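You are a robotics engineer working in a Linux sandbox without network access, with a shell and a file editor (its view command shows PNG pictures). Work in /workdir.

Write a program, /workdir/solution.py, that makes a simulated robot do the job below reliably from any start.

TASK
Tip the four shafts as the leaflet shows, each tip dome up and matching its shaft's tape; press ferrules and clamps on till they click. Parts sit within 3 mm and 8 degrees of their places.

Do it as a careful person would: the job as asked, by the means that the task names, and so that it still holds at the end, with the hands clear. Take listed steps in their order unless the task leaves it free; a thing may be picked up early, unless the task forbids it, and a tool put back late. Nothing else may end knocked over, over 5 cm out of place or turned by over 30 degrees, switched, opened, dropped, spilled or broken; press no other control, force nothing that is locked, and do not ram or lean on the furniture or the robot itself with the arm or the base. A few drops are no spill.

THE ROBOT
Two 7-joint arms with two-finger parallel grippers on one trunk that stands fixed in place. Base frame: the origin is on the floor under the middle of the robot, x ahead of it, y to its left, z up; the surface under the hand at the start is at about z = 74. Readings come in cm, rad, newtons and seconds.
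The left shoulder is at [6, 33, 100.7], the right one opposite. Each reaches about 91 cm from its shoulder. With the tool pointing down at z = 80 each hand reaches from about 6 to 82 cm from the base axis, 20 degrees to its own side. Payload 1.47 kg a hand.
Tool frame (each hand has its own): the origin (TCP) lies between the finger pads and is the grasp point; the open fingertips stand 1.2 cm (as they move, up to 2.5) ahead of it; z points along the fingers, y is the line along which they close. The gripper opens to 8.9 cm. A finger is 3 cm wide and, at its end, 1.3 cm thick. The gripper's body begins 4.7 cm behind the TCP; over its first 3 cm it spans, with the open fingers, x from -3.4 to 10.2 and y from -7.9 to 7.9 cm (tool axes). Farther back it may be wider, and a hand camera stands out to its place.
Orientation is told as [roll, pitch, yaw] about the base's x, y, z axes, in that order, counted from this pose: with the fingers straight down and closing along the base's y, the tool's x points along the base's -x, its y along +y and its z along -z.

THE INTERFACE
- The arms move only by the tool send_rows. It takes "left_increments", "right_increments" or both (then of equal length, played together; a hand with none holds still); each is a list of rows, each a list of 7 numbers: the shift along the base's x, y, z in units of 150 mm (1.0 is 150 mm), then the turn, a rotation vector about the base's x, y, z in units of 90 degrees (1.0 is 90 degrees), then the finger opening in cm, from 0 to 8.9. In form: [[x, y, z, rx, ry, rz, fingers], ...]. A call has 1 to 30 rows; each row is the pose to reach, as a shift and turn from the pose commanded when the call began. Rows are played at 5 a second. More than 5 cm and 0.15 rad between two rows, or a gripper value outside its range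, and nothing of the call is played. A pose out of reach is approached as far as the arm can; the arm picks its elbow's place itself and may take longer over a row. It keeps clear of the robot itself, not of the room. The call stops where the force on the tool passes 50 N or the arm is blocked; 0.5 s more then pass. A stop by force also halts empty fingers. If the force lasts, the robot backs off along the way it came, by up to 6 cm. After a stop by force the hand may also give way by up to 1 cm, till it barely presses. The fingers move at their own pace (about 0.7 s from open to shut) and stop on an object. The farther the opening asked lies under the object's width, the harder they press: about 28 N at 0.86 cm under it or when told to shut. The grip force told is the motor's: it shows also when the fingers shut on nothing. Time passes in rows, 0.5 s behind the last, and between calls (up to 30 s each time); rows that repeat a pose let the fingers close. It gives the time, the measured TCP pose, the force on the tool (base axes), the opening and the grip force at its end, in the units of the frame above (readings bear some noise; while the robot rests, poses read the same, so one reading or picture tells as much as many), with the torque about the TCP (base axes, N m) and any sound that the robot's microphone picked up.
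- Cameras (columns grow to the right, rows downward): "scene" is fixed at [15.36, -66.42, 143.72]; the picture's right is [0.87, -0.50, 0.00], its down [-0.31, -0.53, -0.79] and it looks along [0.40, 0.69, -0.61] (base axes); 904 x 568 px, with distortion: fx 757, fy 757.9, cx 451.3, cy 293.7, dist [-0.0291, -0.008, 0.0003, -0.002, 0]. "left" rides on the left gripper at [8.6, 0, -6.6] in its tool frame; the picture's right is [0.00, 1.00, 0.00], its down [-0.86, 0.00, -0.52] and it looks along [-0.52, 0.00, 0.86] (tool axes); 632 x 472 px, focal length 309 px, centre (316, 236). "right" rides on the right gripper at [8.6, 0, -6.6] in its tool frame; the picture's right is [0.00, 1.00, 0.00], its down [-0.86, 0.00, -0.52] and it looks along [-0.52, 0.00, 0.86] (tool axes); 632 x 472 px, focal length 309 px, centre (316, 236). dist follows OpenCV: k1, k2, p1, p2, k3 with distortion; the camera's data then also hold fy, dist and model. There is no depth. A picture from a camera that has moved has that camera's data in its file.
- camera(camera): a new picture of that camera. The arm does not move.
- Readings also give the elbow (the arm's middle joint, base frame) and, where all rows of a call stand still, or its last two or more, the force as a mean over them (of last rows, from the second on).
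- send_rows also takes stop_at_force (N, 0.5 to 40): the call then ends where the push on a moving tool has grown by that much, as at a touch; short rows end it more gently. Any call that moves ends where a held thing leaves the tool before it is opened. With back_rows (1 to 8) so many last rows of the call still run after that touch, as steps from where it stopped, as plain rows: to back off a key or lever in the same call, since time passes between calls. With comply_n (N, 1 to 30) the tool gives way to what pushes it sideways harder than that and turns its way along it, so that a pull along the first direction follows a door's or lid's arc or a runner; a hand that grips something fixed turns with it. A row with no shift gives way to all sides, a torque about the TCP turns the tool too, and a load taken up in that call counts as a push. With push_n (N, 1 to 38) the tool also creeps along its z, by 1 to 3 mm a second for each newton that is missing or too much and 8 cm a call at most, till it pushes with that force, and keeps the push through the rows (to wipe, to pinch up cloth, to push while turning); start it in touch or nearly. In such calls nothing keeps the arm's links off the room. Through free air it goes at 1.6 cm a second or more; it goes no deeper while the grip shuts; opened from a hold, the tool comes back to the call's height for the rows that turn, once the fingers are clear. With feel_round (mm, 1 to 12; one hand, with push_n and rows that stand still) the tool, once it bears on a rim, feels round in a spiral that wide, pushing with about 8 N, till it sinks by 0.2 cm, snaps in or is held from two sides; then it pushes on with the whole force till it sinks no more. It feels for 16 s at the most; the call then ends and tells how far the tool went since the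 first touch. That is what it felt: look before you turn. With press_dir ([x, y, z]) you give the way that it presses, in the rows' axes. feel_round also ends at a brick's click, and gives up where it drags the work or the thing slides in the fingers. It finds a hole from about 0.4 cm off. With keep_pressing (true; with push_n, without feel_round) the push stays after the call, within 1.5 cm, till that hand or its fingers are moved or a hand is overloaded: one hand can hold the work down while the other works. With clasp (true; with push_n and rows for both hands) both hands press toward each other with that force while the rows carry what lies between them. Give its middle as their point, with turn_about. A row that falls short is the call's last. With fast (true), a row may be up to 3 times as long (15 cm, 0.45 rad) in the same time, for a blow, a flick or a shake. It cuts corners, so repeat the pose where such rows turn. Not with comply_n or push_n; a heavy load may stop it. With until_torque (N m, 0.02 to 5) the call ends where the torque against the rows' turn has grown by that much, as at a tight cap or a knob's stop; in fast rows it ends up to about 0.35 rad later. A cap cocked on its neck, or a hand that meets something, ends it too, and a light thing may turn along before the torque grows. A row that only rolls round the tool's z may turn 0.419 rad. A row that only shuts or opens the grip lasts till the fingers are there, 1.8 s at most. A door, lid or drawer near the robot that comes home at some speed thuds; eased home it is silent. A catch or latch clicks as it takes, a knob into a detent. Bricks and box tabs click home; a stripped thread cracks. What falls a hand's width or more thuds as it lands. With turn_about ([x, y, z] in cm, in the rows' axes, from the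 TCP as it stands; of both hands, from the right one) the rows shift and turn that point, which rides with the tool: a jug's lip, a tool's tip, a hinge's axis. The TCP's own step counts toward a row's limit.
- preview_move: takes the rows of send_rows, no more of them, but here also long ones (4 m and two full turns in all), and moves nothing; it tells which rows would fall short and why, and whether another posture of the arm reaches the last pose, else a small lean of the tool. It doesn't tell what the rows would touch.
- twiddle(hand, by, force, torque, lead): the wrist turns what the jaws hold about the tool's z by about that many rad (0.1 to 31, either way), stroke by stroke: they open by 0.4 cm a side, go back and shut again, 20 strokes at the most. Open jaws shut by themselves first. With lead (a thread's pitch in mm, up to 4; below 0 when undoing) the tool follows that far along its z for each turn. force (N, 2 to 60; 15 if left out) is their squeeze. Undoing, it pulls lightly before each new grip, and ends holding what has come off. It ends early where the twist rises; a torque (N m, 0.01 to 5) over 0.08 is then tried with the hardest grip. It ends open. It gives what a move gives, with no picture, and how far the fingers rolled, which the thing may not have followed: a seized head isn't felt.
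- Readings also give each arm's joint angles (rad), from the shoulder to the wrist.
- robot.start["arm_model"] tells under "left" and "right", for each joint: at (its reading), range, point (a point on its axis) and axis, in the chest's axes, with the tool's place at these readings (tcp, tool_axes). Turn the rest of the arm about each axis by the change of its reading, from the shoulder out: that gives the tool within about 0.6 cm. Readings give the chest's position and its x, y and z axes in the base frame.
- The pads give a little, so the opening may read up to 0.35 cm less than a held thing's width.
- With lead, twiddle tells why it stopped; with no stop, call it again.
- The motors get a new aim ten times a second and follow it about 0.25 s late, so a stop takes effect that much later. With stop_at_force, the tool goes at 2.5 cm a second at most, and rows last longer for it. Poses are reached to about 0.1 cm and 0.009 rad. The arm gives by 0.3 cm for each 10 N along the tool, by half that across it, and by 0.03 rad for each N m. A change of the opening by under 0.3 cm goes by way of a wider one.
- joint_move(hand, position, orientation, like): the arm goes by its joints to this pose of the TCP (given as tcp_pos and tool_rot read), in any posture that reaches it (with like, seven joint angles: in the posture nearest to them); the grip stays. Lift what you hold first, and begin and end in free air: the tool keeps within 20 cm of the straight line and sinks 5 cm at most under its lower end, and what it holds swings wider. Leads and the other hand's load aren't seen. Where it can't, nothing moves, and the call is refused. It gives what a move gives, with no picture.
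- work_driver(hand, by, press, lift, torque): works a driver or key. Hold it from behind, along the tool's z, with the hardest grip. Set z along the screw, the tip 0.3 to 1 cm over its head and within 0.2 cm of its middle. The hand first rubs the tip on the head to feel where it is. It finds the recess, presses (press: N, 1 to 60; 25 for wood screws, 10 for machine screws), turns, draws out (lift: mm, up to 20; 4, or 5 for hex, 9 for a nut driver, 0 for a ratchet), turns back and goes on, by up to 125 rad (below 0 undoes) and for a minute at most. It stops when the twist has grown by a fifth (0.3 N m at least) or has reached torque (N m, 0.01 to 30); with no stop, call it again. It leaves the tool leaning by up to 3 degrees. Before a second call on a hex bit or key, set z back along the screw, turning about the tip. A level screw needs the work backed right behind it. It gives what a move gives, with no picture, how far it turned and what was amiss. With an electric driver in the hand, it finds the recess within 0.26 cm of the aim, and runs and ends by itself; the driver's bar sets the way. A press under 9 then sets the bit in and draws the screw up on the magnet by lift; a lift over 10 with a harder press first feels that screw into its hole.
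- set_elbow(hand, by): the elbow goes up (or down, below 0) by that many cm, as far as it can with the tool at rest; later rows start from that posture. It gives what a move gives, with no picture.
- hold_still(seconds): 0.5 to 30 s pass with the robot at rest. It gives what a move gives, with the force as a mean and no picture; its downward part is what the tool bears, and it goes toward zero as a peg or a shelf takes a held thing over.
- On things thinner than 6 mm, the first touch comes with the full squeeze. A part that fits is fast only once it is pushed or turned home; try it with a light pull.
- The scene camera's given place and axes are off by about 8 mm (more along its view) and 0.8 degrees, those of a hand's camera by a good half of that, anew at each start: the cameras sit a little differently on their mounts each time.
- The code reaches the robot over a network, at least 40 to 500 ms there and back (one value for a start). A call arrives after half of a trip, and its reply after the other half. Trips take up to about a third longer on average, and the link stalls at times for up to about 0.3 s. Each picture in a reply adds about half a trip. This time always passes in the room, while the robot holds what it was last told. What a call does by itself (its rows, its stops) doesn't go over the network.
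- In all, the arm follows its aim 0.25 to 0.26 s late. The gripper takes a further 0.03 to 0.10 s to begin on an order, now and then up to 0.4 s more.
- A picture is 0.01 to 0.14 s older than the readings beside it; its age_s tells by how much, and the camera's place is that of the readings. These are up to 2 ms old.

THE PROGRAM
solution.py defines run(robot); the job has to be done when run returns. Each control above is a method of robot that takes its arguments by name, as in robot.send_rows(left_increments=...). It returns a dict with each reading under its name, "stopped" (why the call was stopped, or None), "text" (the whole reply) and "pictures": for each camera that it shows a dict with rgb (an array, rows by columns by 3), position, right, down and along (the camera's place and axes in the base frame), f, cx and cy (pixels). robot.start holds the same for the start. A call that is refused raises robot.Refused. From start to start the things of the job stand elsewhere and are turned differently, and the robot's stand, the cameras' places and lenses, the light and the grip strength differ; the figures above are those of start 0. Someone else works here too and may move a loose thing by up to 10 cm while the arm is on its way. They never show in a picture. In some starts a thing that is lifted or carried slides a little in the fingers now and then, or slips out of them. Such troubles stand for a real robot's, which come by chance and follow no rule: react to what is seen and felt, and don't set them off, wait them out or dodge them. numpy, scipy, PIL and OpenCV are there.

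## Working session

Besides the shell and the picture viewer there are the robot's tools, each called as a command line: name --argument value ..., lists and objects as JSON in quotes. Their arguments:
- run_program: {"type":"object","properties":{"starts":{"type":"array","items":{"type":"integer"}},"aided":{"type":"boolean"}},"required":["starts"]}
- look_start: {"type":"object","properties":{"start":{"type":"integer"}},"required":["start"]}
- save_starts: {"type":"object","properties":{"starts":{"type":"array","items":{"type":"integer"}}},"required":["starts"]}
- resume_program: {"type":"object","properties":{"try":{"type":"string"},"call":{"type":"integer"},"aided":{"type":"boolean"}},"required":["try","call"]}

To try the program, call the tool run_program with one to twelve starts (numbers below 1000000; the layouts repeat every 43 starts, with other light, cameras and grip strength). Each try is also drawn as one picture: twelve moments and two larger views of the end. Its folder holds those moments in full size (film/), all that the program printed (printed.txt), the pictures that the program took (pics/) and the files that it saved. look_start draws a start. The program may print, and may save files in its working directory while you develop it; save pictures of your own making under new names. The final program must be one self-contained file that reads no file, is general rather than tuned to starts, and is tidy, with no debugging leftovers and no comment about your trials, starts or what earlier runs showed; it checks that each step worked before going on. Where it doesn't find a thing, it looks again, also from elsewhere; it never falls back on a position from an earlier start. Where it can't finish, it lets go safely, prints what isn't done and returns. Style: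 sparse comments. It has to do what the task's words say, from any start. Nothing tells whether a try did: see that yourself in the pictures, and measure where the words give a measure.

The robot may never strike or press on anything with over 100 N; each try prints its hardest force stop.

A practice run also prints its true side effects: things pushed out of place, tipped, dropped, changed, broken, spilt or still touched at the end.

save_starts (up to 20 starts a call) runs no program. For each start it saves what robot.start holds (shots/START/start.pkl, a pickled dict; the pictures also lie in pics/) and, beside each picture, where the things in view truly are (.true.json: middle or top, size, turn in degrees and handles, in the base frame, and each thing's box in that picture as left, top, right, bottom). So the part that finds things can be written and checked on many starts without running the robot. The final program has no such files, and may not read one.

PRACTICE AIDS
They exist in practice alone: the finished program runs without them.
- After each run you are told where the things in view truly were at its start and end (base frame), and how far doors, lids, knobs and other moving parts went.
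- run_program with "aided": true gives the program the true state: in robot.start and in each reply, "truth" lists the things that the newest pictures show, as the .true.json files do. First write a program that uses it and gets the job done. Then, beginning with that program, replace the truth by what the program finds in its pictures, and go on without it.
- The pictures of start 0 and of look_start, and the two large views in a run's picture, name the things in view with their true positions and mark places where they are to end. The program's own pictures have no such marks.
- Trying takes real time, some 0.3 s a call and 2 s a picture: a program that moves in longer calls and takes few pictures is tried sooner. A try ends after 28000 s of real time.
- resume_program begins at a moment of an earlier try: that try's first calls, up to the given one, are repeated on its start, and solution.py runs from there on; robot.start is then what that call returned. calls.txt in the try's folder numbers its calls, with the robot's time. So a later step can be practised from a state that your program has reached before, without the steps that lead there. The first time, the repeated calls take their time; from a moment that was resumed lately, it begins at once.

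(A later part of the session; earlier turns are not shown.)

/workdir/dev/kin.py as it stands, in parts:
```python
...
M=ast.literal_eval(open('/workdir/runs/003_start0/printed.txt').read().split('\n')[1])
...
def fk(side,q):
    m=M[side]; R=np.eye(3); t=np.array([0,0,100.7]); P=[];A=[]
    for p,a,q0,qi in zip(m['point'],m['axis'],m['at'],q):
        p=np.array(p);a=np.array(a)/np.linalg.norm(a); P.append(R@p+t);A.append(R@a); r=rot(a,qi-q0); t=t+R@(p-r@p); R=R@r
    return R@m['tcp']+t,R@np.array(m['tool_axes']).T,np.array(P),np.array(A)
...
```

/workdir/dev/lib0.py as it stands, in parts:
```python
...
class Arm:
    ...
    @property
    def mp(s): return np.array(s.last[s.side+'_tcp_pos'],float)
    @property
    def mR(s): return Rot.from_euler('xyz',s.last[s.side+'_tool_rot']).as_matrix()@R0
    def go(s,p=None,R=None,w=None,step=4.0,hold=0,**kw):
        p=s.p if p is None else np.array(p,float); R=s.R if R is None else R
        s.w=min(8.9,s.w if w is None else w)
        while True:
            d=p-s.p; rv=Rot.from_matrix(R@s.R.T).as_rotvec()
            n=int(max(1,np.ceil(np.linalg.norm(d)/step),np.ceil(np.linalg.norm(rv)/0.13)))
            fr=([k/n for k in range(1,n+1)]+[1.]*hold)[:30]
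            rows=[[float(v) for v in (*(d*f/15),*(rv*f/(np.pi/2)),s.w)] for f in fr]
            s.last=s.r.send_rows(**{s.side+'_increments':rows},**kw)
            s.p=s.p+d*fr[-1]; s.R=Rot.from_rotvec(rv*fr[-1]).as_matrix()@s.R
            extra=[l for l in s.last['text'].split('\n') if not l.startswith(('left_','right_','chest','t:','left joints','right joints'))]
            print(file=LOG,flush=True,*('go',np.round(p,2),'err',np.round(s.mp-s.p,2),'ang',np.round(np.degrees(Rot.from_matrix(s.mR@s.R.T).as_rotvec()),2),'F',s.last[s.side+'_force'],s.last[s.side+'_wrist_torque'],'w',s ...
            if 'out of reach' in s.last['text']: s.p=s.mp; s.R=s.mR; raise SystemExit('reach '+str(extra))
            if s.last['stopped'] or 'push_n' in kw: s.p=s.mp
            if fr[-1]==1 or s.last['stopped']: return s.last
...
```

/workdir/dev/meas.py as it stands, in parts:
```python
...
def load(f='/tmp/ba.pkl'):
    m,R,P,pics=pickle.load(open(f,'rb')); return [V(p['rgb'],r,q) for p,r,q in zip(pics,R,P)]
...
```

```bash
cd /workdir && python3 - <<'E'
import sys; sys.path.insert(0,'dev')
from kin import *
for s in M:
    for k,v in M[s].items(): print(s,k,v)
print(fk('right',np.zeros(7)))
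E
grep -h -i -A6 "preview" runs/*/printed.txt | cut -c1-400 | head -40; cat runs/007_start4/log.txt | cut -c1-260 | sed -n 8,22p
```

```text
left at [0.66881, -0.33772, -0.27419, 2.21186, -0.09442, 1.25699, -2.70352]
left range [[-3.05433, 3.05433], [-2.02458, 2.05949], [-3.05433, 3.05433], [-0.05236, 3.15905], [-3.05433, 3.05433], [-1.65806, 3.10669], [-3.05433, 3.05433]]
left point [[6.0, 33.0, 0.0], [6.0, 33.0, 0.0], [-1.62, 39.02, 27.64], [3.01, 37.18, 29.32], [34.97, 22.99, 26.09], [34.97, 22.99, 26.09], [41.85, 19.77, 16.39]]
left axis [[0.0, 0.0, -1.0], [0.62, 0.7846, 0.0], [0.26, -0.2054, -0.9435], [0.3964, 0.9137, -0.0897], [-0.8612, 0.404, 0.3086], [0.4247, 0.9053, 0.0], [0.0, 0.0, 1.0]]
left slides [False, False, False, False, False, False, False]
left tcp [41.85, 19.77, 1.41]
left tool_axes [[-1.0, 0.0005, 0.0], [0.0005, 1.0, 0.0], [0.0, 0.0, -1.0]]
right at [1.00548, -0.39724, -0.33877, 1.9895, -0.12915, 1.52908, -2.44451]
right range [[-3.05433, 3.05433], [-2.02458, 2.05949], [-3.05433, 3.05433], [-0.05236, 3.15905], [-3.05433, 3.05433], [-1.65806, 3.10669], [-3.05433, 3.05433]]
right point [[6.0, -33.0, 0.0], [6.0, -33.0, 0.0], [-0.07, -42.57, 27.02], [3.85, -39.65, 28.93], [30.98, -18.25, 35.19], [30.98, -18.25, 35.19], [36.81, -13.37, 25.49]]
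right axis [[0.0, 0.0, 1.0], [-0.8444, 0.5358, 0.0], [-0.2073, -0.3267, 0.9221], [-0.6323, 0.764, 0.1286], [0.7663, 0.6411, -0.0416], [-0.6417, 0.767, -0.0001], [0.0001, 0.0, -1.0]]
right slides [False, False, False, False, False, False, False]
right tcp [36.81, -13.38, 10.51]
right tool_axes [[-1.0, 0.0005, -0.0001], [0.0005, 1.0, 0.0], [0.0001, 0.0, -1.0]]
(array([ -4.1 , -33.  , 188.93]), array([[-1.,  0.,  0.],
       [-0., -1., -0.],
       [ 0., -0.,  1.]]), array([[  6.  , -33.  , 100.7 ],
       [  6.  , -33.  , 100.7 ],
       [  6.  , -33.  , 130.  ],
       [ 11.25, -33.  , 130.  ],
       [  3.5 , -33.01, 164.25],
       [  3.5 , -33.01, 164.25],
       [ -4.1 , -33.  , 173.95]]), array([[ 0.,  0.,  1.],
       [ 0.,  1.,  0.],
       [-0., -0.,  1.],
       [-0.,  1.,  0.],
       [ 0., -0.,  1.],
       [ 0.,  1.,  0.],
       [ 0., -0.,  1.]]))
go [ 42.    0.  105.1] err [ 0.03 -0.01  0.05] ang [ 0.   -0.06  0.1 ] F [-0.2, -0.2, 0.3] [0.02, -0.01, 0.0] w 1.28 20.7 None t 15.6 []
go [42.   14.99 93.38] err [ 0.09  0.1  -0.06] ang [ 0.02  0.02 -0.04] F [0.7, 0.7, 0.1] [0.03, 0.0, 0.01] w 8.9 0.0 None t 18.4 []
go [42.    2.99 93.38] err [ 0.17 -0.3   0.17] ang [ 0.13  0.07 -0.04] F [0.3, 0.1, 0.9] [0.04, -0.03, 0.0] w 8.9 0.0 None t 20.1 []
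[0.96, 0.148, -0.763, 2.484, 1.702, 1.401, -2.571] [1.707, 0.051, -0.991, 1.765, 0.044, 1.347, -0.867]
go [42.   14.99 93.38] err [ 0.24 -0.05  0.26] ang [ 0.07  0.05 -0.04] F [-0.4, -0.5, 0.1] [0.02, 0.01, 0.01] w 8.9 0.0 None t 21.7 []
go [ 40.  36. 104.] err [0.14 0.08 0.05] ang [-0.08 -0.34  0.19] F [-0.5, -0.4, 1.2] [0.0, -0.05, 0.06] w 8.9 0.0 None t 24.4 []
go [42.  0. 90.] err [0.08 0.   0.07] ang [0.06 0.   0.11] F [1.0, -0.6, -0.3] [-0.01, -0.01, 0.02] w 1.28 21.5 None t 27.6 []
go [ 54.3 -10.5  88. ] err [0.34 0.16 0.05] ang [ 0.06  0.11 -0.  ] F [-0.7, 0.6, -1.3] [-0.03, 0.03, 0.02] w 1.28 20.7 None t 29.3 []
go [ 54.3 -10.5  84.9] err [ 0.22 -0.02  0.14] ang [-0.06  0.   -0.  ] F [0.7, -1.1, -0.5] [-0.01, 0.05, 0.0] w 1.28 20.9 None t 30.4 []
go [ 54.3 -10.5  82.8] err [ 0.25 -0.07  0.36] ang [-0.06 -0.    0.11] F [1.1, 0.0, -1.8] [-0.01, -0.03, 0.04] w 1.28 21.4 stopped in row 11 (right hand): the force on the tool changed by as much as was asked; the commanded pose now lies on the row's line, as 
go [ 54.55 -10.57  81.96] err [0.07 0.08 1.  ] ang [ 0.17 -0.06  0.  ] F [-5.0, -3.0, 16.7] [-0.03, 0.15, 0.0] w 1.28 21.7 None t 36.9 []
go [ 54.55 -10.57  81.96] err [0.06 0.07 1.  ] ang [ 0.17 -0.06  0.11] F [-0.4, 0.0, -0.1] [-0.03, 0.02, 0.01] w 3.04 0.0 None t 39.0 []
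go [ 54.3 -10.5  88. ] err [-0.22  0.09  0.1 ] ang [ 0.17 -0.06  0.11] F [-0.5, -0.4, -1.0] [0.0, 0.03, 0.01] w 3.04 0.0 None t 40.1 []
--- ferrule 1 (0, 0.1)
go [ 43.  -15.2  88. ] err [ 0.1  -0.01  0.17] ang [ 0.23 -0.29  0.  ] F [-0.8, 0.4, -0.4] [0.01, -0.02, -0.02] w 2.95 0.0 None t 41.9 []
```

```bash
cd /workdir && python3 - <<'E'
import pickle,numpy as np,cv2
L=pickle.load(open('runs/005_start4/log_right.pkl','rb'))
print([(e['name'],e['last']['right_width']) for e in L])
ims=[e['r']['pictures']['right']['rgb'] for e in L if e['name']=='ba']
mx=np.max(ims,0)
g=lambda im:(255*(im/255.)**.5).astype(np.uint8)
f=[e['r']['pictures']['right']['rgb'] for e in L if e['name']!='ba']
a=cv2.resize(g(mx[260:]),None,fx=2.5,fy=2.5,interpolation=cv2.INTER_CUBIC)
b=[cv2.resize(g(x[260:]),None,fx=1.25,fy=1.25,interpolation=cv2.INTER_CUBIC) for x in f[:4]]
cv2.imwrite('/tmp/a.png',np.vstack([a,np.hstack(b[:2]),np.hstack(b[2:4])])[...,::-1])
E
```

```text
[('rep', 8.87), ('rep', 8.87), ('rep', 8.87), ('rep', 8.87), ('rep', 8.87), ('rep', 8.87), ('rep', 8.87), ('rep', 8.87), ('rep', 8.87), ('rep', 8.87), ('rep', 8.87), ('rep', 8.87), ('rep', 8.87), ('rep', 8.87), ('small', 8.87), ('small', 8.87), ('small', 8.87), ('small', 8.87), ('ba', 8.87), ('ba', 8.87), ('ba', 8.87), ('ba', 8.87), ('ba', 8.87), ('ba', 8.87), ('ba', 8.87), ('ba', 8.87), ('ba', 8.87), ('ba', 8.87), ('ba', 8.87), ('ba', 8.87), ('w', 6.97), ('w', 5.01), ('w', 2.98), ('w', 2.0), ('w', 1.31), ('w', 0.0)]
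```

View /tmp/a.png

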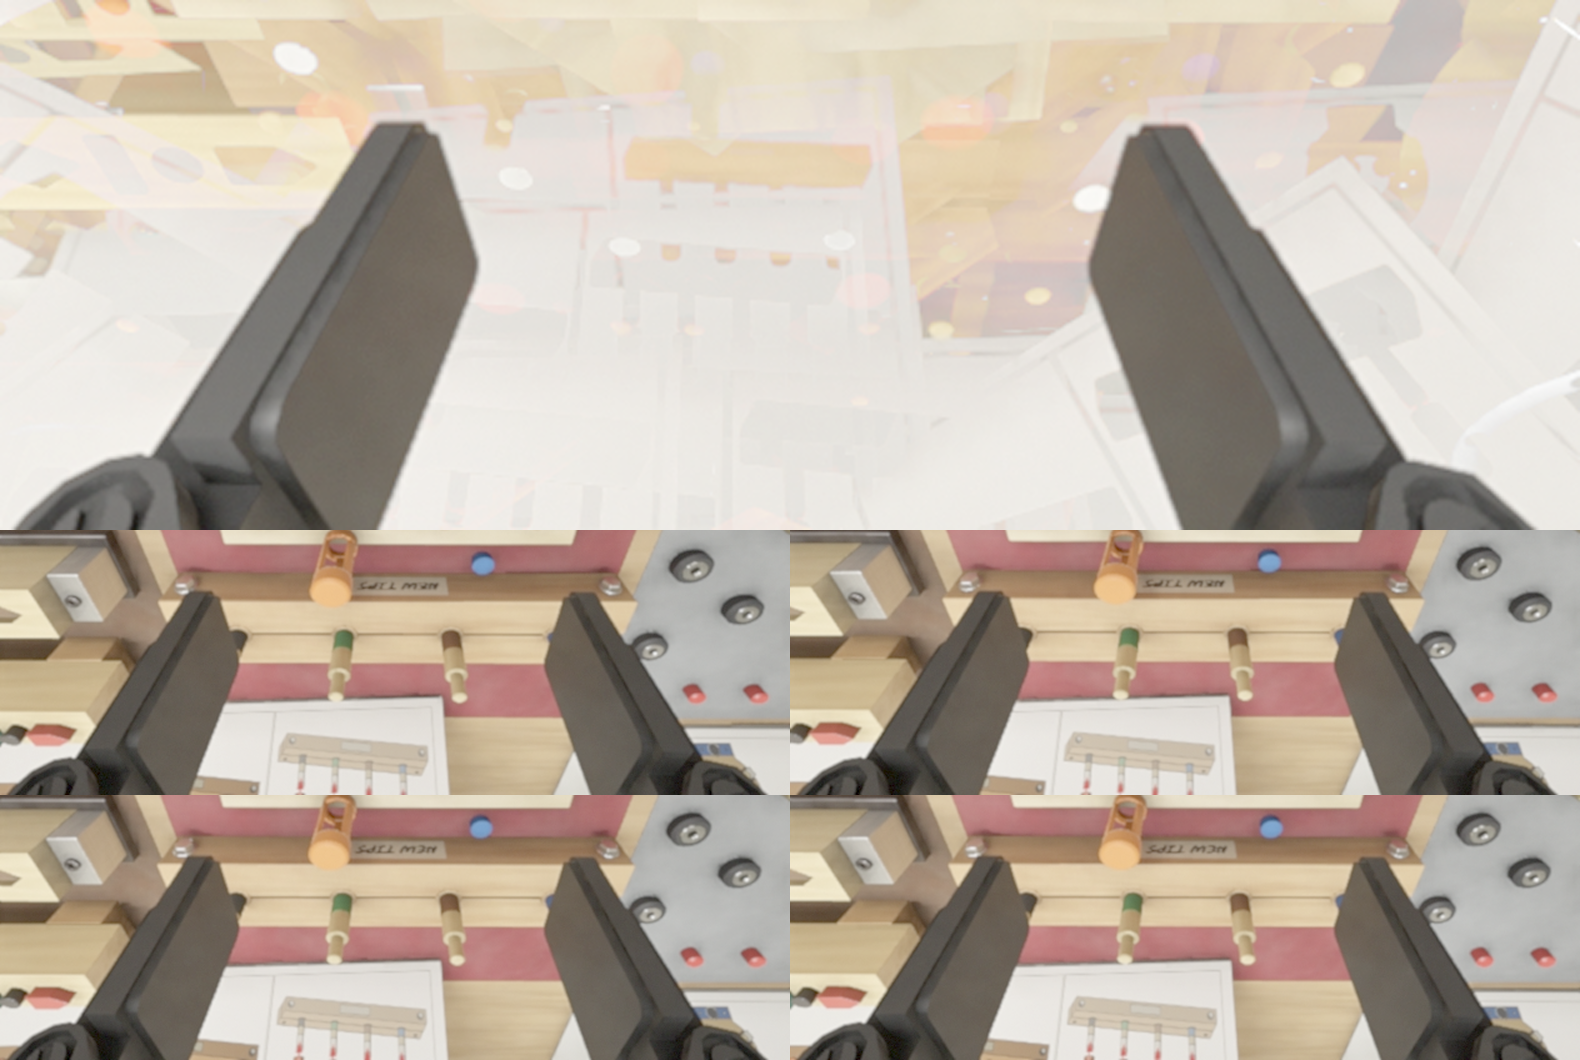

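```bash
mkdir -p /workdir/src && cd /workdir && cat > src/a_core.py <<'E'
"""Tips four cue shafts: ferrules first, then the tips by tape colour, then the clamps."""
import itertools

import cv2
import numpy as np
from scipy import ndimage
from scipy.spatial.transform import Rotation

# Lengths are in cm and angles in degrees. A hand's pose is (x, y, z, yaw, tilt): its fingers
# close along a level line, and a positive tilt lowers its camera.
UP = np.array([0.0, 0.0, 1.0])
TOOL_DOWN = np.diag([-1.0, 1.0, -1.0])
OPEN = 8.9
CAMERA_AT = np.array([8.6, 0.0, -6.6])
CAMERA_PITCH = 31.1
# Straight stretches of an open finger's outline as its camera sees it, in tool axes.
FINGER_OUTLINE = np.array([
    [[-1.50, 4.44, -3.00], [-1.50, 4.44, 0.70]],
    [[-1.10, 4.44, 1.20], [1.10, 4.44, 1.20]],
    [[1.45, 4.65, 1.10], [1.45, 5.00, 1.10]],
    [[1.50, 5.10, 0.70], [1.50, 5.10, -0.20]],
    [[1.00, 5.70, -0.20], [1.00, 5.70, -2.00]]])
rng = np.random.default_rng(0)


class Trouble(Exception):
    """A step did not go as planned."""


def unit(v):
    return v / (np.linalg.norm(v, axis=-1, keepdims=True) + 1e-12)


def turn(yaw):
    c, s = np.cos(np.radians(yaw)), np.sin(np.radians(yaw))
    return np.array([[c, -s, 0], [s, c, 0], [0, 0, 1]])


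def tool_axes(yaw, tilt):
    c, s = np.cos(np.radians(tilt)), np.sin(np.radians(tilt))
    return turn(yaw) @ np.array([[c, 0, -s], [0, 1, 0], [s, 0, c]]) @ TOOL_DOWN


def heading(v):
    return np.degrees(np.arctan2(v[1], v[0]))


def finger_reach(width):
    """How far the fingertips stand ahead of the TCP."""
    return np.sqrt(30.25 - (width / 2 - 0.9) ** 2) - 3.0


def maximise(score, start, spread, rounds=16, size=120):
    """Cross-entropy search; score takes an array with one candidate in each row."""
    mean, spread = np.array(start, float), np.array(spread, float)
    cover = np.eye(len(mean))
    for _ in range(rounds):
        steps = rng.standard_normal((size, len(mean))) @ np.linalg.cholesky(cover).T
        steps[0] = 0
        best = steps[np.argsort(-score(mean + steps * spread))[:size // 7]]
        cover = 0.4 * cover + 0.6 * best.T @ best / len(best) + 1e-8 * np.eye(len(mean))
        mean = mean + best.mean(0) * spread
    return mean, float(score(mean[None])[0])


def sample(image, pixels):
    """Bilinear lookup at (column, row) positions; zero outside the picture."""
    flat = np.clip(pixels, -9, 9999).astype(np.float32).reshape(-1, 2)
    padded = np.zeros((-(-len(flat) // 1024) * 1024, 2), np.float32)
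    padded[:len(flat)] = flat
    found = cv2.remap(image, padded.reshape(-1, 1024, 2), None, cv2.INTER_LINEAR)
    return found.reshape(len(padded), -1)[:len(flat)].reshape(pixels.shape[:-1] + image.shape[2:])


def blur(image, sigma):
    return cv2.GaussianBlur(image, (0, 0), sigma)
E
python3 - <<'E'
import sys; sys.path.insert(0,'dev'); sys.path.insert(0,'src')
import pickle,numpy as np,cv2
from a_core import *
np.set_printoptions(suppress=True,precision=3,linewidth=200)
L=pickle.load(open('runs/005_start4/log_right.pkl','rb'))
pics=[e['r']['pictures']['right'] for e in L if e['name']=='ba']
mx=np.max([p['rgb'] for p in pics],0).astype(np.float32).mean(2)
a=np.radians(31.1)
C=np.array([[0,1,0],[-np.cos(a),0,-np.sin(a)],[-np.sin(a),0,np.cos(a)]]).T
P=CAMERA_AT+C@[0.036,-0.159,0.424]; R=C@Rotation.from_rotvec(np.radians([.09,0,-.27])).as_matrix()
def pr(X): d=(X-P)@R; return 309*d[...,:2]/d[...,2:]+[315.5,235.5]
free=[0,2,2,1,1]
im=cv2.resize(mx[260:].astype(np.uint8),None,fx=2.5,fy=2.5,interpolation=cv2.INTER_CUBIC); im=cv2.cvtColor(im,cv2.COLOR_GRAY2BGR)
g=blur(mx,.7)
for k,seg in enumerate(FINGER_OUTLINE):
  for sg in (1,-1):
    out=[]
    for t in np.linspace(0,1,7):
        X=seg[0]*(1-t)+seg[1]*t; ds=np.linspace(-.35,.35,141); Y=np.tile(X,(141,1)); Y[:,free[k]]+=ds
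        v=sample(g,pr(Y*[1,sg,1])); j=np.argmax(np.abs(ndimage.gaussian_filter1d(v,3,order=1))); out.append(Y[j,free[k]])
        q=(pr(Y[j]*[1,sg,1])+.5-[0,260])*2.5; cv2.circle(im,tuple(q.astype(int)),2,(0,0,255),-1)
    print(k,sg,np.array(out))
cv2.imwrite('/tmp/a.png',im)
E
```

```text
0 1 [-1.85  -1.85  -1.575 -1.555 -1.535 -1.555 -1.54 ]
0 -1 [-1.85  -1.85  -1.395 -1.38  -1.4   -1.39  -1.385]
1 1 [1.16  1.165 1.25  1.125 1.16  1.17  1.155]
1 -1 [1.01  1.02  1.02  1.055 1.015 1.015 1.005]
2 1 [1.075 1.075 1.075 1.075 1.075 1.075 1.08 ]
2 -1 [1.06 1.06 1.06 1.06 1.06 1.06 1.06]
3 1 [5.09  5.1   5.095 5.095 5.1   5.095 5.1  ]
3 -1 [5.18  5.185 5.18  5.18  5.18  5.18  5.18 ]
4 1 [5.565 5.565 5.565 5.565 5.57  5.57  5.575]
4 -1 [5.62  5.64  5.645 5.645 5.645 5.65  5.65 ]
```

View /tmp/a.png

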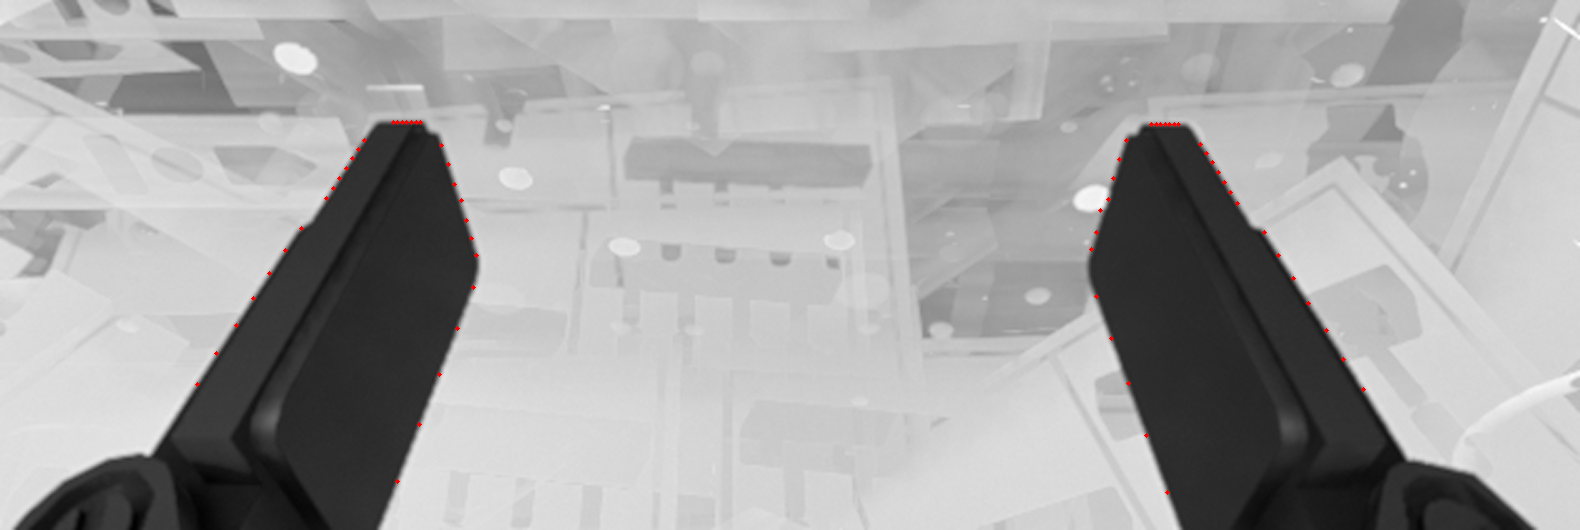

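```bash
cd /workdir && python3 - <<'E'
import re
s=open('src/a_core.py').read()
i=s.index('FINGER_OUTLINE'); j=s.index('rng =')
s=s[:i]+'''FINGER_OUTLINE = np.array([
    [[-1.47, 4.44, -1.70], [-1.47, 4.44, 0.60]],
    [[-1.00, 4.44, 1.09], [1.00, 4.44, 1.09]],
    [[1.45, 4.72, 1.07], [1.45, 5.00, 1.07]],
    [[1.50, 5.14, 0.70], [1.50, 5.14, -0.20]],
    [[1.00, 5.605, -0.30], [1.00, 5.605, -2.30]]])
'''+s[j:]
open('src/a_core.py','w').write(s)
E
cat > src/b_hand.py <<'E'
class View:
    """A hand camera's picture, with the corrected place of the camera."""

    def __init__(self, picture, hand):
        given = Rotation.from_matrix(np.array([picture[k] for k in ("right", "down", "along")]).T).as_matrix()
        self.axes = given @ Rotation.from_rotvec(hand.mount[3:]).as_matrix()
        self.eye = picture["position"] + given @ hand.mount[:3]
        self.tool = given @ camera_in_tool().T
        self.tcp = picture["position"] - self.tool @ CAMERA_AT
        self.focal = picture["f"]
        self.centre = np.array([picture["cx"], picture["cy"]]) - 0.5
        self.rgb = (picture["rgb"] * hand.gains / 255).astype(np.float32)
        smooth = blur(self.rgb, 0.8)
        self.slope = [cv2.Sobel(smooth, -1, *order) / 8 for order in ((1, 0), (0, 1))]
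        self.clear = np.ones(self.rgb.shape[:2], np.float32)
        width = hand.reading[hand.side + "_width"]
        for side, (thick, start, end) in itertools.product((1, -1), ((0.8, 0, 1.5), (1.3, 1, 5.5), (2.6, 4, 6))):
            corners = np.array(list(itertools.product(
                (-1.55, 1.55), side * (width / 2 + np.array([0, thick])), finger_reach(width) - np.array([start, end]))))
            outline = cv2.convexHull(self.project(self.tcp + corners @ self.tool.T).astype(np.float32))
            cv2.fillConvexPoly(self.clear, np.round(outline).astype(np.int32), 0)
        self.clear = cv2.erode(self.clear, np.ones((3, 3)))

    def project(self, points):
        d = (points - self.eye) @ self.axes
        return self.focal * d[..., :2] / np.maximum(d[..., 2:], 0.1) + self.centre

    def sees(self, points):
        return sample(self.clear, self.project(points))

    def colour(self, points):
        return sample(self.rgb, self.project(points))

    def edge(self, points, tangents):
        """How strongly the picture shows an edge along each tangent, and whether it is in view."""
        pixels = self.project(points)
        along = unit(self.project(points + 0.01 * tangents) - pixels)
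        across = sample(self.slope[0], pixels) * along[..., 1:] - sample(self.slope[1], pixels) * along[..., :1]
        strength = np.sqrt((across ** 2).sum(-1))
        seen = sample(self.clear, pixels)
        return np.sqrt(strength / (strength + 0.25)) * seen, seen


def camera_in_tool():
    c, s = np.cos(np.radians(CAMERA_PITCH)), np.sin(np.radians(CAMERA_PITCH))
    return np.array([[0, 1, 0], [-c, 0, -s], [-s, 0, c]]).T


def fit_mount(pictures):
    """The camera's shift and turn on its mount, from the outline of the open fingers."""
    brightest = np.max([p["rgb"] for p in pictures], 0).astype(np.float32).mean(2)
    outline = np.concatenate([FINGER_OUTLINE, FINGER_OUTLINE * [1, -1, 1]])
    share = np.linspace(0, 1, 14)[:, None, None]
    points = (outline[:, 0] * (1 - share) + outline[:, 1] * share - CAMERA_AT) @ camera_in_tool()
    focal, centre = pictures[0]["f"], np.array([pictures[0]["cx"], pictures[0]["cy"]]) - 0.5
    spread = np.array([0.4, 0.4, 0.4, 0.005, 0.005, 0.005])
    mount = np.zeros(6)

    def pixels(mounts):
        d = np.einsum("sabi,sij->sabj", points - mounts[:, None, None, :3], Rotation.from_rotvec(mounts[:, 3:]).as_matrix())
        return focal * d[..., :2] / d[..., 2:] + centre

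    ends = pixels(mount[None])[0]
    outward = unit(ends[-1] - ends[0])[:, ::-1] * [1, -1] * np.repeat([1, -1], 5)[:, None] * np.tile([-1, -1, -1, -1, -1], 2)[:, None]
    for sigma, scale in ((6, 1), (2, 0.25), (0.8, 0.08)):
        image = blur(brightest, sigma)

        def score(mounts):
            at = pixels(mounts)
            inside, outside = sample(image, at - sigma * outward), sample(image, at + sigma * outward)
            level = np.maximum(sample(image, at + 4 * sigma * outward), 60)
            return ((outside - inside) / level).mean((1, 2)) - 2e-4 * ((mounts / spread) ** 2).sum(1)

        mount, _ = maximise(score, mount, spread * np.repeat([scale, scale ** 0.3], 3), rounds=25)
    return mount


class Hand:
    def __init__(self, robot, side):
        self.robot, self.side = robot, side
        self.left = 1 if side == "left" else -1
        self.mount, self.gains, self.ready = np.zeros(6), np.ones(3), False
        self.width = OPEN
        self.reading = robot.start
        self.pose = np.zeros(5)
        self.sync()

    def sync(self):
        """Takes the measured pose for the commanded one."""
        self.axes = Rotation.from_euler("xyz", self.reading[self.side + "_tool_rot"]).as_matrix() @ TOOL_DOWN
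        yaw = self.pose[3] + (heading(self.axes[:, 1]) - self.pose[3] + 90) % 360 - 180
        tilt = np.degrees(np.arctan2(-self.axes[2, 0], -self.axes[2, 2]))
        self.pose = np.array([*self.reading[self.side + "_tcp_pos"], yaw, tilt])

    def unwound(self, yaw):
        """The equal yaw that lies within the wrist's travel."""
        return self.left * ((self.left * yaw + 75) % 360 - 75)

    def between(self, path, step, angle):
        poses, last = [], self.pose
        for pose in np.array(path, float):
            change = pose - last
            count = max(1, int(np.ceil(max(np.linalg.norm(change[:3]) / step, np.linalg.norm(change[3:]) / angle))))
            poses += [last + change * (k + 1) / count for k in range(count)]
            last = pose
        return poses

    def rows(self, poses):
        turns = Rotation.from_matrix([tool_axes(*pose[3:]) @ self.axes.T for pose in poses]).as_rotvec() / (np.pi / 2)
        return {self.side + "_increments": [
            [*map(float, (pose[:3] - self.pose[:3]) / 15), *map(float, rot), float(self.width)] for pose, rot in zip(poses, turns)]}

    def can_follow(self, path):
        try:
            text = self.robot.preview_move(**self.rows(self.between(path, 60, 60)))["text"]
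        except self.robot.Refused:
            return False
        self.preview_text = text
        return "short" not in text

    def follow(self, path, step=4.0, hold=1, **options):
        """Plays the path; returns why it was stopped, or None."""
        poses = self.between(path, step, 7) + [np.array(path[-1], float)] * hold
        for first in range(0, len(poses), 24):
            some = poses[first:first + 24]
            self.reading = self.robot.send_rows(**self.rows(some), **options)
            self.pose, self.axes = some[-1].copy(), tool_axes(*some[-1][3:])
            stopped = self.reading["stopped"] or ("out of reach" in self.reading["text"] and "out of reach")
            if stopped or "push_n" in options:
                self.sync()
            if stopped:
                return stopped
        return None

    def shift(self, by, **options):
        return self.follow([self.pose + [*by, 0, 0]], **options)

    def grip(self, width):
        self.width = min(width, OPEN)
        self.follow([self.pose], hold=3)
        return self.reading[self.side + "_width"]

    def picture(self):
        return self.robot.camera(camera=self.side)["pictures"][self.side]

    def look(self):
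        return View(self.picture(), self)


def camera_pose(eye, yaw, tilt):
    return np.array([*(eye - tool_axes(yaw, tilt) @ CAMERA_AT), yaw, tilt])
E
cat > dev/load.py <<'E'
import glob,pickle,json,numpy as np,cv2,time,sys
np.set_printoptions(suppress=True,precision=2,linewidth=200)
for f in sorted(glob.glob('/workdir/src/*.py')): exec(compile(open(f).read(),f,'exec'))
class FH:
    def __init__(s,side='right',w=8.9,mount=None,gains=None):
        s.side=side; s.mount=np.zeros(6) if mount is None else mount; s.gains=np.ones(3) if gains is None else gains; s.reading={side+'_width':w}
def save(im,f='/tmp/a.png'):
    if im.dtype!=np.uint8: im=(np.clip(im,0,1)*255).astype(np.uint8)
    cv2.imwrite(f,im[...,::-1] if im.ndim==3 else im)
def grid(ims,cols):
    ims=list(ims)
    while len(ims)%cols: ims.append(0*ims[0])
    return np.vstack([np.hstack(ims[i:i+cols]) for i in range(0,len(ims),cols)])
E
cat > /tmp/t.py <<'E'
exec(open('dev/load.py').read())
L=pickle.load(open('runs/005_start4/log_right.pkl','rb'))
pics=[e['r']['pictures']['right'] for e in L if e['name']=='ba']
for sel in (pics,pics[:3],pics[3:6],pics[6:9],pics[9:],pics[:1]):
    t=time.time(); m=fit_mount(sel); print(m[:3].round(3),np.degrees(m[3:]),time.time()-t)
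v=View(pics[0],FH(mount=m)); save(v.rgb*(.5+.5*v.clear[...,None])+.3*(1-v.clear[...,None]))
E
python3 /tmp/t.py
```

```text
[-2.35  0.28  0.7 ] [ 0.13 -0.03  0.78] 0.3739013671875
[-3.09 -0.37 -0.02] [ 0.44 -0.5  -0.1 ] 0.3336310386657715
[-1.81 -1.44  0.87] [ 0.54  0.12 -0.16] 0.3766045570373535
[-2.36  0.23  0.73] [-0.19  0.13  0.87] 0.3785576820373535
[-1.68 -0.45 -0.33] [0.1  0.41 2.73] 0.36879754066467285
[ 1.02 -0.07  0.49] [-0.08  0.35 -0.19] 0.3102259635925293
```

```bash
cd /workdir && python3 - <<'E'
s=open('src/b_hand.py').read()
i=s.index("    outward = unit(ends"); j=s.index("    for sigma, scale")
s=s[:i]+'''    middles = ends.mean(0)
    fingers = np.repeat(middles.reshape(2, -1, 2).mean(1), len(FINGER_OUTLINE), 0)
    outward = unit(ends[-1] - ends[0])[:, ::-1] * [1, -1]
    outward *= np.sign((outward * (middles - fingers)).sum(1, keepdims=True))
'''+s[j:]
open('src/b_hand.py','w').write(s)
E
python3 /tmp/t.py
```

```text
[ 0.1  -0.15  0.42] [ 0.11 -0.1  -0.17] 0.4287302494049072
[ 0.1  -0.14  0.41] [ 0.17 -0.07 -0.17] 0.40976929664611816
[ 0.1  -0.15  0.42] [ 0.13 -0.08 -0.17] 0.2525444030761719
[ 0.11 -0.15  0.42] [ 0.13 -0.12 -0.14] 0.2501804828643799
[ 0.14 -0.12  0.41] [ 0.26 -0.2  -0.08] 0.3305239677429199
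[ 0.15 -0.13  0.41] [ 0.32 -0.25 -0.04] 0.3528463840484619
```

View /tmp/a.png

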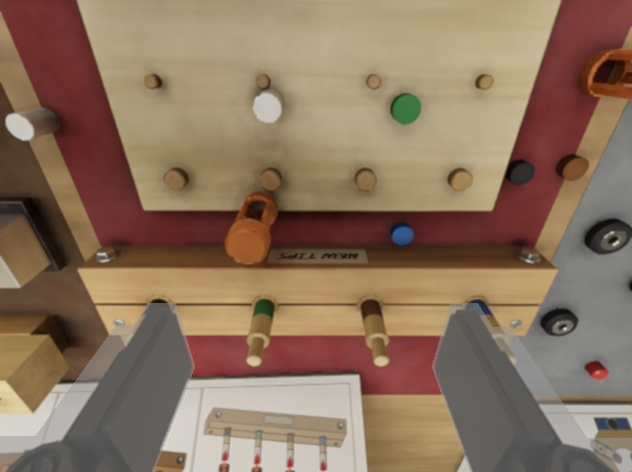

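```bash
cd /workdir && cat > src/c_station.py <<'E'
TABLE = 74.0
SHAFT_OFFSETS = np.array([-10.5, -3.5, 3.5, 10.5])


def spot_rack(views):
    """The middle and yaw of the rack: four dark tapes in a row on a strip of pale wood."""
    cell = 0.2
    xs, ys = np.arange(25, 85, cell), np.arange(-42, 42, cell)
    ground = np.stack(np.meshgrid(xs, ys, [TABLE + 3.4], indexing="ij"), -1)[:, :, 0]
    seen = np.array([view.sees(ground) for view in views])
    red = np.array([np.log(view.colour(ground)[..., 0] + 0.08) for view in views])
    red = blur(((red * seen).sum(0) / (seen.sum(0) + 1e-3)).astype(np.float32), 1)

    def at(u, v, yaw):
        dx, dy, _ = turn(yaw) @ [u, v, 0] / cell
        return cv2.warpAffine(red, np.float32([[1, 0, -dy], [0, 1, -dx]]), red.shape[::-1], borderMode=cv2.BORDER_REPLICATE)

    best = (0.25, None, None)
    for yaw in np.arange(-30, 31, 1.5):
        wood = np.sort([at(-0.8, v + side, yaw) for v in SHAFT_OFFSETS for side in (-3, -1.8, 1.8, 3)], 0)[2]
        score = wood - np.sort([at(-0.4, v, yaw) for v in SHAFT_OFFSETS], 0)[2:].mean(0)
        i, j = np.unravel_index(score.argmax(), score.shape)
        if score[i, j] > best[0]:
            best = (score[i, j], np.array([xs[i], ys[j], TABLE]), yaw)
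    return best
E
cat > /tmp/t.py <<'E'
exec(open('dev/load.py').read())
for s in range(30):
    d=pickle.load(open(f'shots/{s}/start.pkl','rb')); o=[]
    for side in ('left','right'):
        t=time.time(); p=d['pictures'][side]; r=spot_rack([View(p,FH(side))]); o.append(f"{r[0]:.2f} {r[1]} {r[2]} cam {p['position'].round()}")
    print(s,*o,sep=' | ')
print(time.time()-t)
E
python3 /tmp/t.py
```

```text
0 | 1.18 [54.6 -0.2 74. ] 0.0 cam [ 33.  20. 109.] | 0.77 [54.  -0.6 74. ] 0.0 cam [ 28. -13. 118.]
1 | 1.02 [44.4 10.4 74. ] 0.0 cam [ 32.  29. 115.] | 0.88 [ 26.6 -14.2  74. ] 0.0 cam [ 30.  -6. 113.]
2 | 1.11 [49.4 10.  74. ] 0.0 cam [ 36.  28. 110.] | 0.94 [49.   9.2 74. ] 0.0 cam [ 36. -13. 112.]
3 | 1.09 [54.4  0.  74. ] 0.0 cam [ 33.  21. 110.] | 0.84 [54.2 -0.8 74. ] 0.0 cam [ 37.  -9. 108.]
4 | 1.05 [54.6  0.4 74. ] 0.0 cam [ 34.  20. 114.] | 0.91 [54.6  0.  74. ] 0.0 cam [ 34. -25. 112.]
5 | 1.08 [44.2  0.4 74. ] 0.0 cam [ 33.  20. 110.] | 0.82 [44.6 -0.4 74. ] 0.0 cam [ 29. -12. 117.]
6 | 1.00 [44.6  5.6 74. ] 0.0 cam [ 30.  26. 114.] | 0.81 [44.   4.2 74. ] 0.0 cam [ 29. -10. 117.]
7 | 0.85 [43.8  1.  74. ] 0.0 cam [ 29.  11. 117.] | 1.02 [44.4 -0.4 74. ] 0.0 cam [ 31. -24. 115.]
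8 | 0.51 [36.  38.4 74. ] 0.0 cam [ 39.  23. 107.] | 0.87 [49.8 -4.8 74. ] 0.0 cam [ 32. -22. 114.]
9 | 1.14 [ 44.2 -10.   74. ] 0.0 cam [ 36.  11. 111.] | 0.71 [ 43.8 -10.2  74. ] 0.0 cam [ 32. -22. 109.]
10 | 1.11 [48.8  0.6 74. ] 0.0 cam [ 38.  23. 109.] | 0.96 [49.2 -0.6 74. ] 0.0 cam [ 35. -15. 108.]
11 | 0.85 [44.8  0.6 74. ] 0.0 cam [ 29.  11. 118.] | 0.81 [44.2 -0.2 74. ] 0.0 cam [ 35. -16. 109.]
12 | 1.15 [49.6 -9.8 74. ] 0.0 cam [ 37.  10. 112.] | 0.88 [ 48.8 -11.   74. ] 0.0 cam [ 27. -30. 116.]
13 | 0.91 [64.4  0.4 74. ] 0.0 cam [ 26.  19. 118.] | 0.62 [64.  -7.6 74. ] 0.0 cam [ 28. -15. 116.]
14 | 1.13 [49.4 -4.8 74. ] 0.0 cam [ 35.  16. 107.] | 0.81 [49. -5. 74.] 0.0 cam [ 35. -17. 110.]
15 | 0.79 [49.4  5.8 74. ] 0.0 cam [ 27.  17. 118.] | 1.02 [49.4  4.8 74. ] 0.0 cam [ 36. -13. 109.]
16 | 1.16 [49.  -4.6 74. ] 0.0 cam [ 33.  21. 112.] | 0.95 [49.4 -5.  74. ] 0.0 cam [ 34. -18. 108.]
17 | 0.98 [64.8 10.2 74. ] 0.0 cam [ 33.  20. 112.] | 0.81 [64.  9. 74.] 0.0 cam [ 35. -15. 109.]
18 | 0.75 [44.2  0.6 74. ] 0.0 cam [ 29.  12. 116.] | 0.83 [44.  -0.6 74. ] 0.0 cam [ 30. -25. 118.]
19 | 1.03 [49.2  5.2 74. ] 0.0 cam [ 35.  16. 109.] | 0.47 [ 48.  -41.4  74. ] 0.0 cam [ 38. -23. 107.]
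20 | 1.03 [43.6  0.6 74. ] 0.0 cam [ 31.  24. 118.] | 0.77 [43.6 -0.4 74. ] 0.0 cam [ 28. -13. 117.]
21 | 0.84 [44.8  5.2 74. ] 0.0 cam [ 33.  21. 116.] | 0.99 [44.6  4.8 74. ] 0.0 cam [ 27. -15. 115.]
22 | 0.40 [37.6 35.4 74. ] 0.0 cam [ 41.  43. 110.] | 0.83 [49.6 10.  74. ] 0.0 cam [ 38.  -1. 112.]
23 | 1.03 [49.2  0.6 74. ] 0.0 cam [ 28.  15. 117.] | 1.03 [49.6 -0.4 74. ] 0.0 cam [ 33. -21. 109.]
24 | 0.75 [43.8 -4.8 74. ] 0.0 cam [ 30.   7. 116.] | 0.82 [44.2 -5.2 74. ] 0.0 cam [ 29. -27. 115.]
25 | 0.91 [53.2 -9.6 74. ] 0.0 cam [ 30.   8. 116.] | 0.51 [ 53.2 -40.4  74. ] 0.0 cam [ 45. -36. 109.]
26 | 0.44 [44.  25.6 74. ] 0.0 cam [ 47.  33. 108.] | 0.63 [44.6 -0.2 74. ] 0.0 cam [ 36. -12. 108.]
27 | 0.78 [43.8 -0.2 74. ] 0.0 cam [ 29.  11. 118.] | 0.97 [44.4 -1.  74. ] 0.0 cam [ 33. -21. 108.]
28 | 1.14 [44.4  0.8 74. ] 0.0 cam [ 32.  21. 111.] | 0.69 [43.4 -0.2 74. ] 0.0 cam [ 35. -16. 113.]
29 | 0.83 [48.6  0.  74. ] 0.0 cam [ 29.  11. 114.] | 0.83 [49.6 -0.2 74. ] 0.0 cam [ 27. -16. 117.]
1.8668327331542969
```

```bash
cd /workdir && cat > src/e_space.py <<'E'
class Solid:
    """A box, or a cylinder along its own z."""

    def __init__(self, centre, half, axes=np.eye(3), rounded=False):
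        self.centre, self.half, self.axes, self.rounded = np.array(centre, float), np.array(half, float), axes, rounded
        self.span = np.abs(axes) @ self.half

    def distance(self, points):
        d = np.abs((points - self.centre) @ self.axes)
        d = np.stack([np.hypot(d[:, 0], d[:, 1]), d[:, 2]], 1) - self.half[1:] if self.rounded else d - self.half
        return np.linalg.norm(np.maximum(d, 0), axis=1) + np.minimum(d.max(1), 0)


def clearance(points, solids, cap=1.0):
    """The least distance from the points to any solid, up to cap."""
    least, low, high = cap, points.min(0), points.max(0)
    for solid in solids:
        reach = solid.span + max(least, 0)
        if (solid.centre - reach < high).all() and (solid.centre + reach > low).all():
            near = points[points[:, 2] < solid.centre[2] + reach[2]]
            near = near[(np.abs(near - solid.centre) < reach).all(1)]
            if len(near):
                least = min(least, solid.distance(near).min())
    return least


def box_skin(x, y, z, spacing):
    lines = [np.linspace(low, high, int(np.ceil((high - low) / spacing)) + 1) for low, high in (x, y, z)]
    skin = np.ones([len(line) for line in lines], bool)
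    skin[1:-1, 1:-1, 1:-1] = False
    return np.stack(np.meshgrid(*lines, indexing="ij"), -1)[skin]


FINGER_SKIN = np.vstack([box_skin((-1.5, 1.5), (0, 1.3), (-4, 0), 0.4), box_skin((-1.5, 1.5), (0, 2.8), (-6.5, -4), 0.8)])
BODY_SKIN = np.vstack([
    box_skin((-1.5, 1.5), (-7.9, 7.9), (-8, -4.4), 1.0), box_skin((-3.5, 3.5), (-5.3, 5.3), (-8, -4.7), 1.0),
    box_skin((-5.6, 4.5), (-5.3, 5.3), (-19, -7.7), 1.5), box_skin((6.8, 10.4), (-2, 2), (-9.5, -4.7), 1.0),
    box_skin((4.5, 9), (-1, 1), (-15, -9), 1.5), box_skin((-8, 8), (-8, 8), (-31, -19), 3.0)])


def hand_points(pose, width):
    finger = FINGER_SKIN + [0, width / 2, finger_reach(width)]
    return pose[:3] + np.vstack([finger, finger * [1, -1, 1], BODY_SKIN]) @ tool_axes(*pose[3:]).T


def strain(hand, pose):
    """The distance from the shoulder to the wrist."""
    return np.linalg.norm(pose[:3] - 24.7 * tool_axes(*pose[3:])[:, 2] - [6, 33 * hand.left, 100.7])
E
cat > dev/collect.py <<'E'
import pickle
LOG=open('log.txt','w')
def say(*a): print(*a,file=LOG,flush=True)
np.set_printoptions(suppress=True,precision=2,linewidth=200)
def run(robot):
    H={s:Hand(robot,s) for s in ('left','right')}; data=[]
    def pic(h,name):
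        r=robot.camera(camera=h.side); p=r['pictures'][h.side]; p2=dict(p); p2['rgb']=cv2.imencode('.png',p['rgb'])[1]
        data.append(dict(name=name,side=h.side,pic=p2,pose=h.pose.copy(),truth=r.get('truth'),w=h.reading[h.side+'_width'])); return p
    for h in H.values():
        say('park',h.follow([[*h.pose[:2],112,*h.pose[3:]],[30,h.left*48,112,h.left*60,0]]),h.reading[h.side+'_joint angles'])
    h=H['right']; pics=[]
    for eye,yaw,tilt in (((30,-12,114),0,-5),((32,0,110),0,0),((34,10,114),-25,-10)):
        say('ov',h.follow([camera_pose(np.array(eye,float),yaw,tilt)],hold=2),h.reading['right_joint angles']); pics.append(pic(h,'over'))
    h.mount=fit_mount(pics); sc,O,ry=spot_rack([View(p,h) for p in pics]); say(h.mount,sc,O,ry)
    F=turn(ry)
    solids=[Solid(O+[0,0,1.5],[3.1,15,1.5],F),Solid(O+[0,0,5],[1,12,5],F),Solid(O+[-5,0,3],[22,60,3],F)]
    lean=F@Rotation.from_euler('y',30,degrees=True).as_matrix()
    solids.append(Solid(O+F@[8,0,0]+lean@[5,0,15.5],[5,70,15.5],lean))
    def go(goal,cruise=90):
        for hub in (0,1):
            a=h.pose.copy(); b=goal.copy(); a[2]=max(a[2],cruise); b[2]=max(b[2],cruise); m=O+F@[-8,0,0]; m[2]=max(a[2],b[2])
            path=[a]+([np.r_[m,a[3:]],np.r_[m,b[3:]]] if hub else [])+[b,goal]
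            if strain(h,goal)>71: return False
            if min(clearance(hand_points(p,8.9),solids) for p in h.between(path,2,10))<0.1: continue
            ok=h.can_follow(path)
            if not ok or len(data)<5: say('PREVIEW',goal,round(strain(h,goal)),h.preview_text[:600])
            if not ok: return False
            st=h.follow(path,hold=2); say('go',goal,round(strain(h,goal)),st,h.reading['right_joint angles'],h.reading['right_elbow'],h.reading['t'])
            return not st
    for u,v in ((-18,12),(-2,12),(-2,0),(-18,0),(-18,-12),(-2,-12)):
        eye=O+F@[u,v,25]
        for yaw in (-90,-120,-60,-150):
            toward=(turn(yaw)[:,0]@(F@[-10-u,-v,0]))
            if go(camera_pose(eye,yaw,-24+0.9*toward)): pic(h,'survey'); break
    T={}
    for d in data:
        for t in d['truth']['things'] if isinstance(d['truth'],dict) else d['truth']: T[(t['name'],tuple(t['centre']))]=t
    parts=[t for t in T.values() if t['name'].endswith(('cue tip','ferrule','tip clamp'))]
    extra=[t for t in parts if 'cue tip' not in t['name'] and t['tilt']<5][::4][:2]
    for k,t in enumerate([t for t in parts if 'cue tip' in t['name'] or t['tilt']>=5]+extra):
        n=0; c=np.array(t['centre'])
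        for yaws in ((0,15,-20),(-70,-50,-90),(-150,-130,-170))[::1 if k%2 else -1]:
            for (tilt,up,dist),yaw in itertools.product(((20,11,14.5),(10,10,16.5),(0,8,19.5),(-15,5,22)),yaws):
                a=np.radians(CAMERA_PITCH-up); eye=c-dist*tool_axes(yaw,tilt)@[-np.sin(a),0,np.cos(a)]
                if go(camera_pose(eye,yaw,tilt),88): pic(h,('close',t['name'],tuple(c))); break
    go(camera_pose(O+[-10,0,30],-90,-24))
    pickle.dump(dict(data=data,parts=parts,things=list(T.values()),rack=(sc,O,ry),mount=h.mount),open('data.pkl','wb'))
    print(len(data),len(parts),sc,O,ry,h.reading['t'])
E
cat > dev/build.sh <<'E'
#!/bin/bash
# build.sh [dev file]: joins src/*.py (and the dev file) into solution.py
cd /workdir; python3 - "$@" <<'P'
import glob,sys
s='\n\n\n'.join(open(f).read().strip('\n') for f in sorted(glob.glob('src/*.py'))+sys.argv[1:])+'\n'
compile(s,'solution.py','exec'); open('solution.py','w').write(s); print(s.count('\n'),'lines')
P
E
chmod +x dev/build.sh; dev/build.sh dev/collect.py
```

```text
360 lines
```

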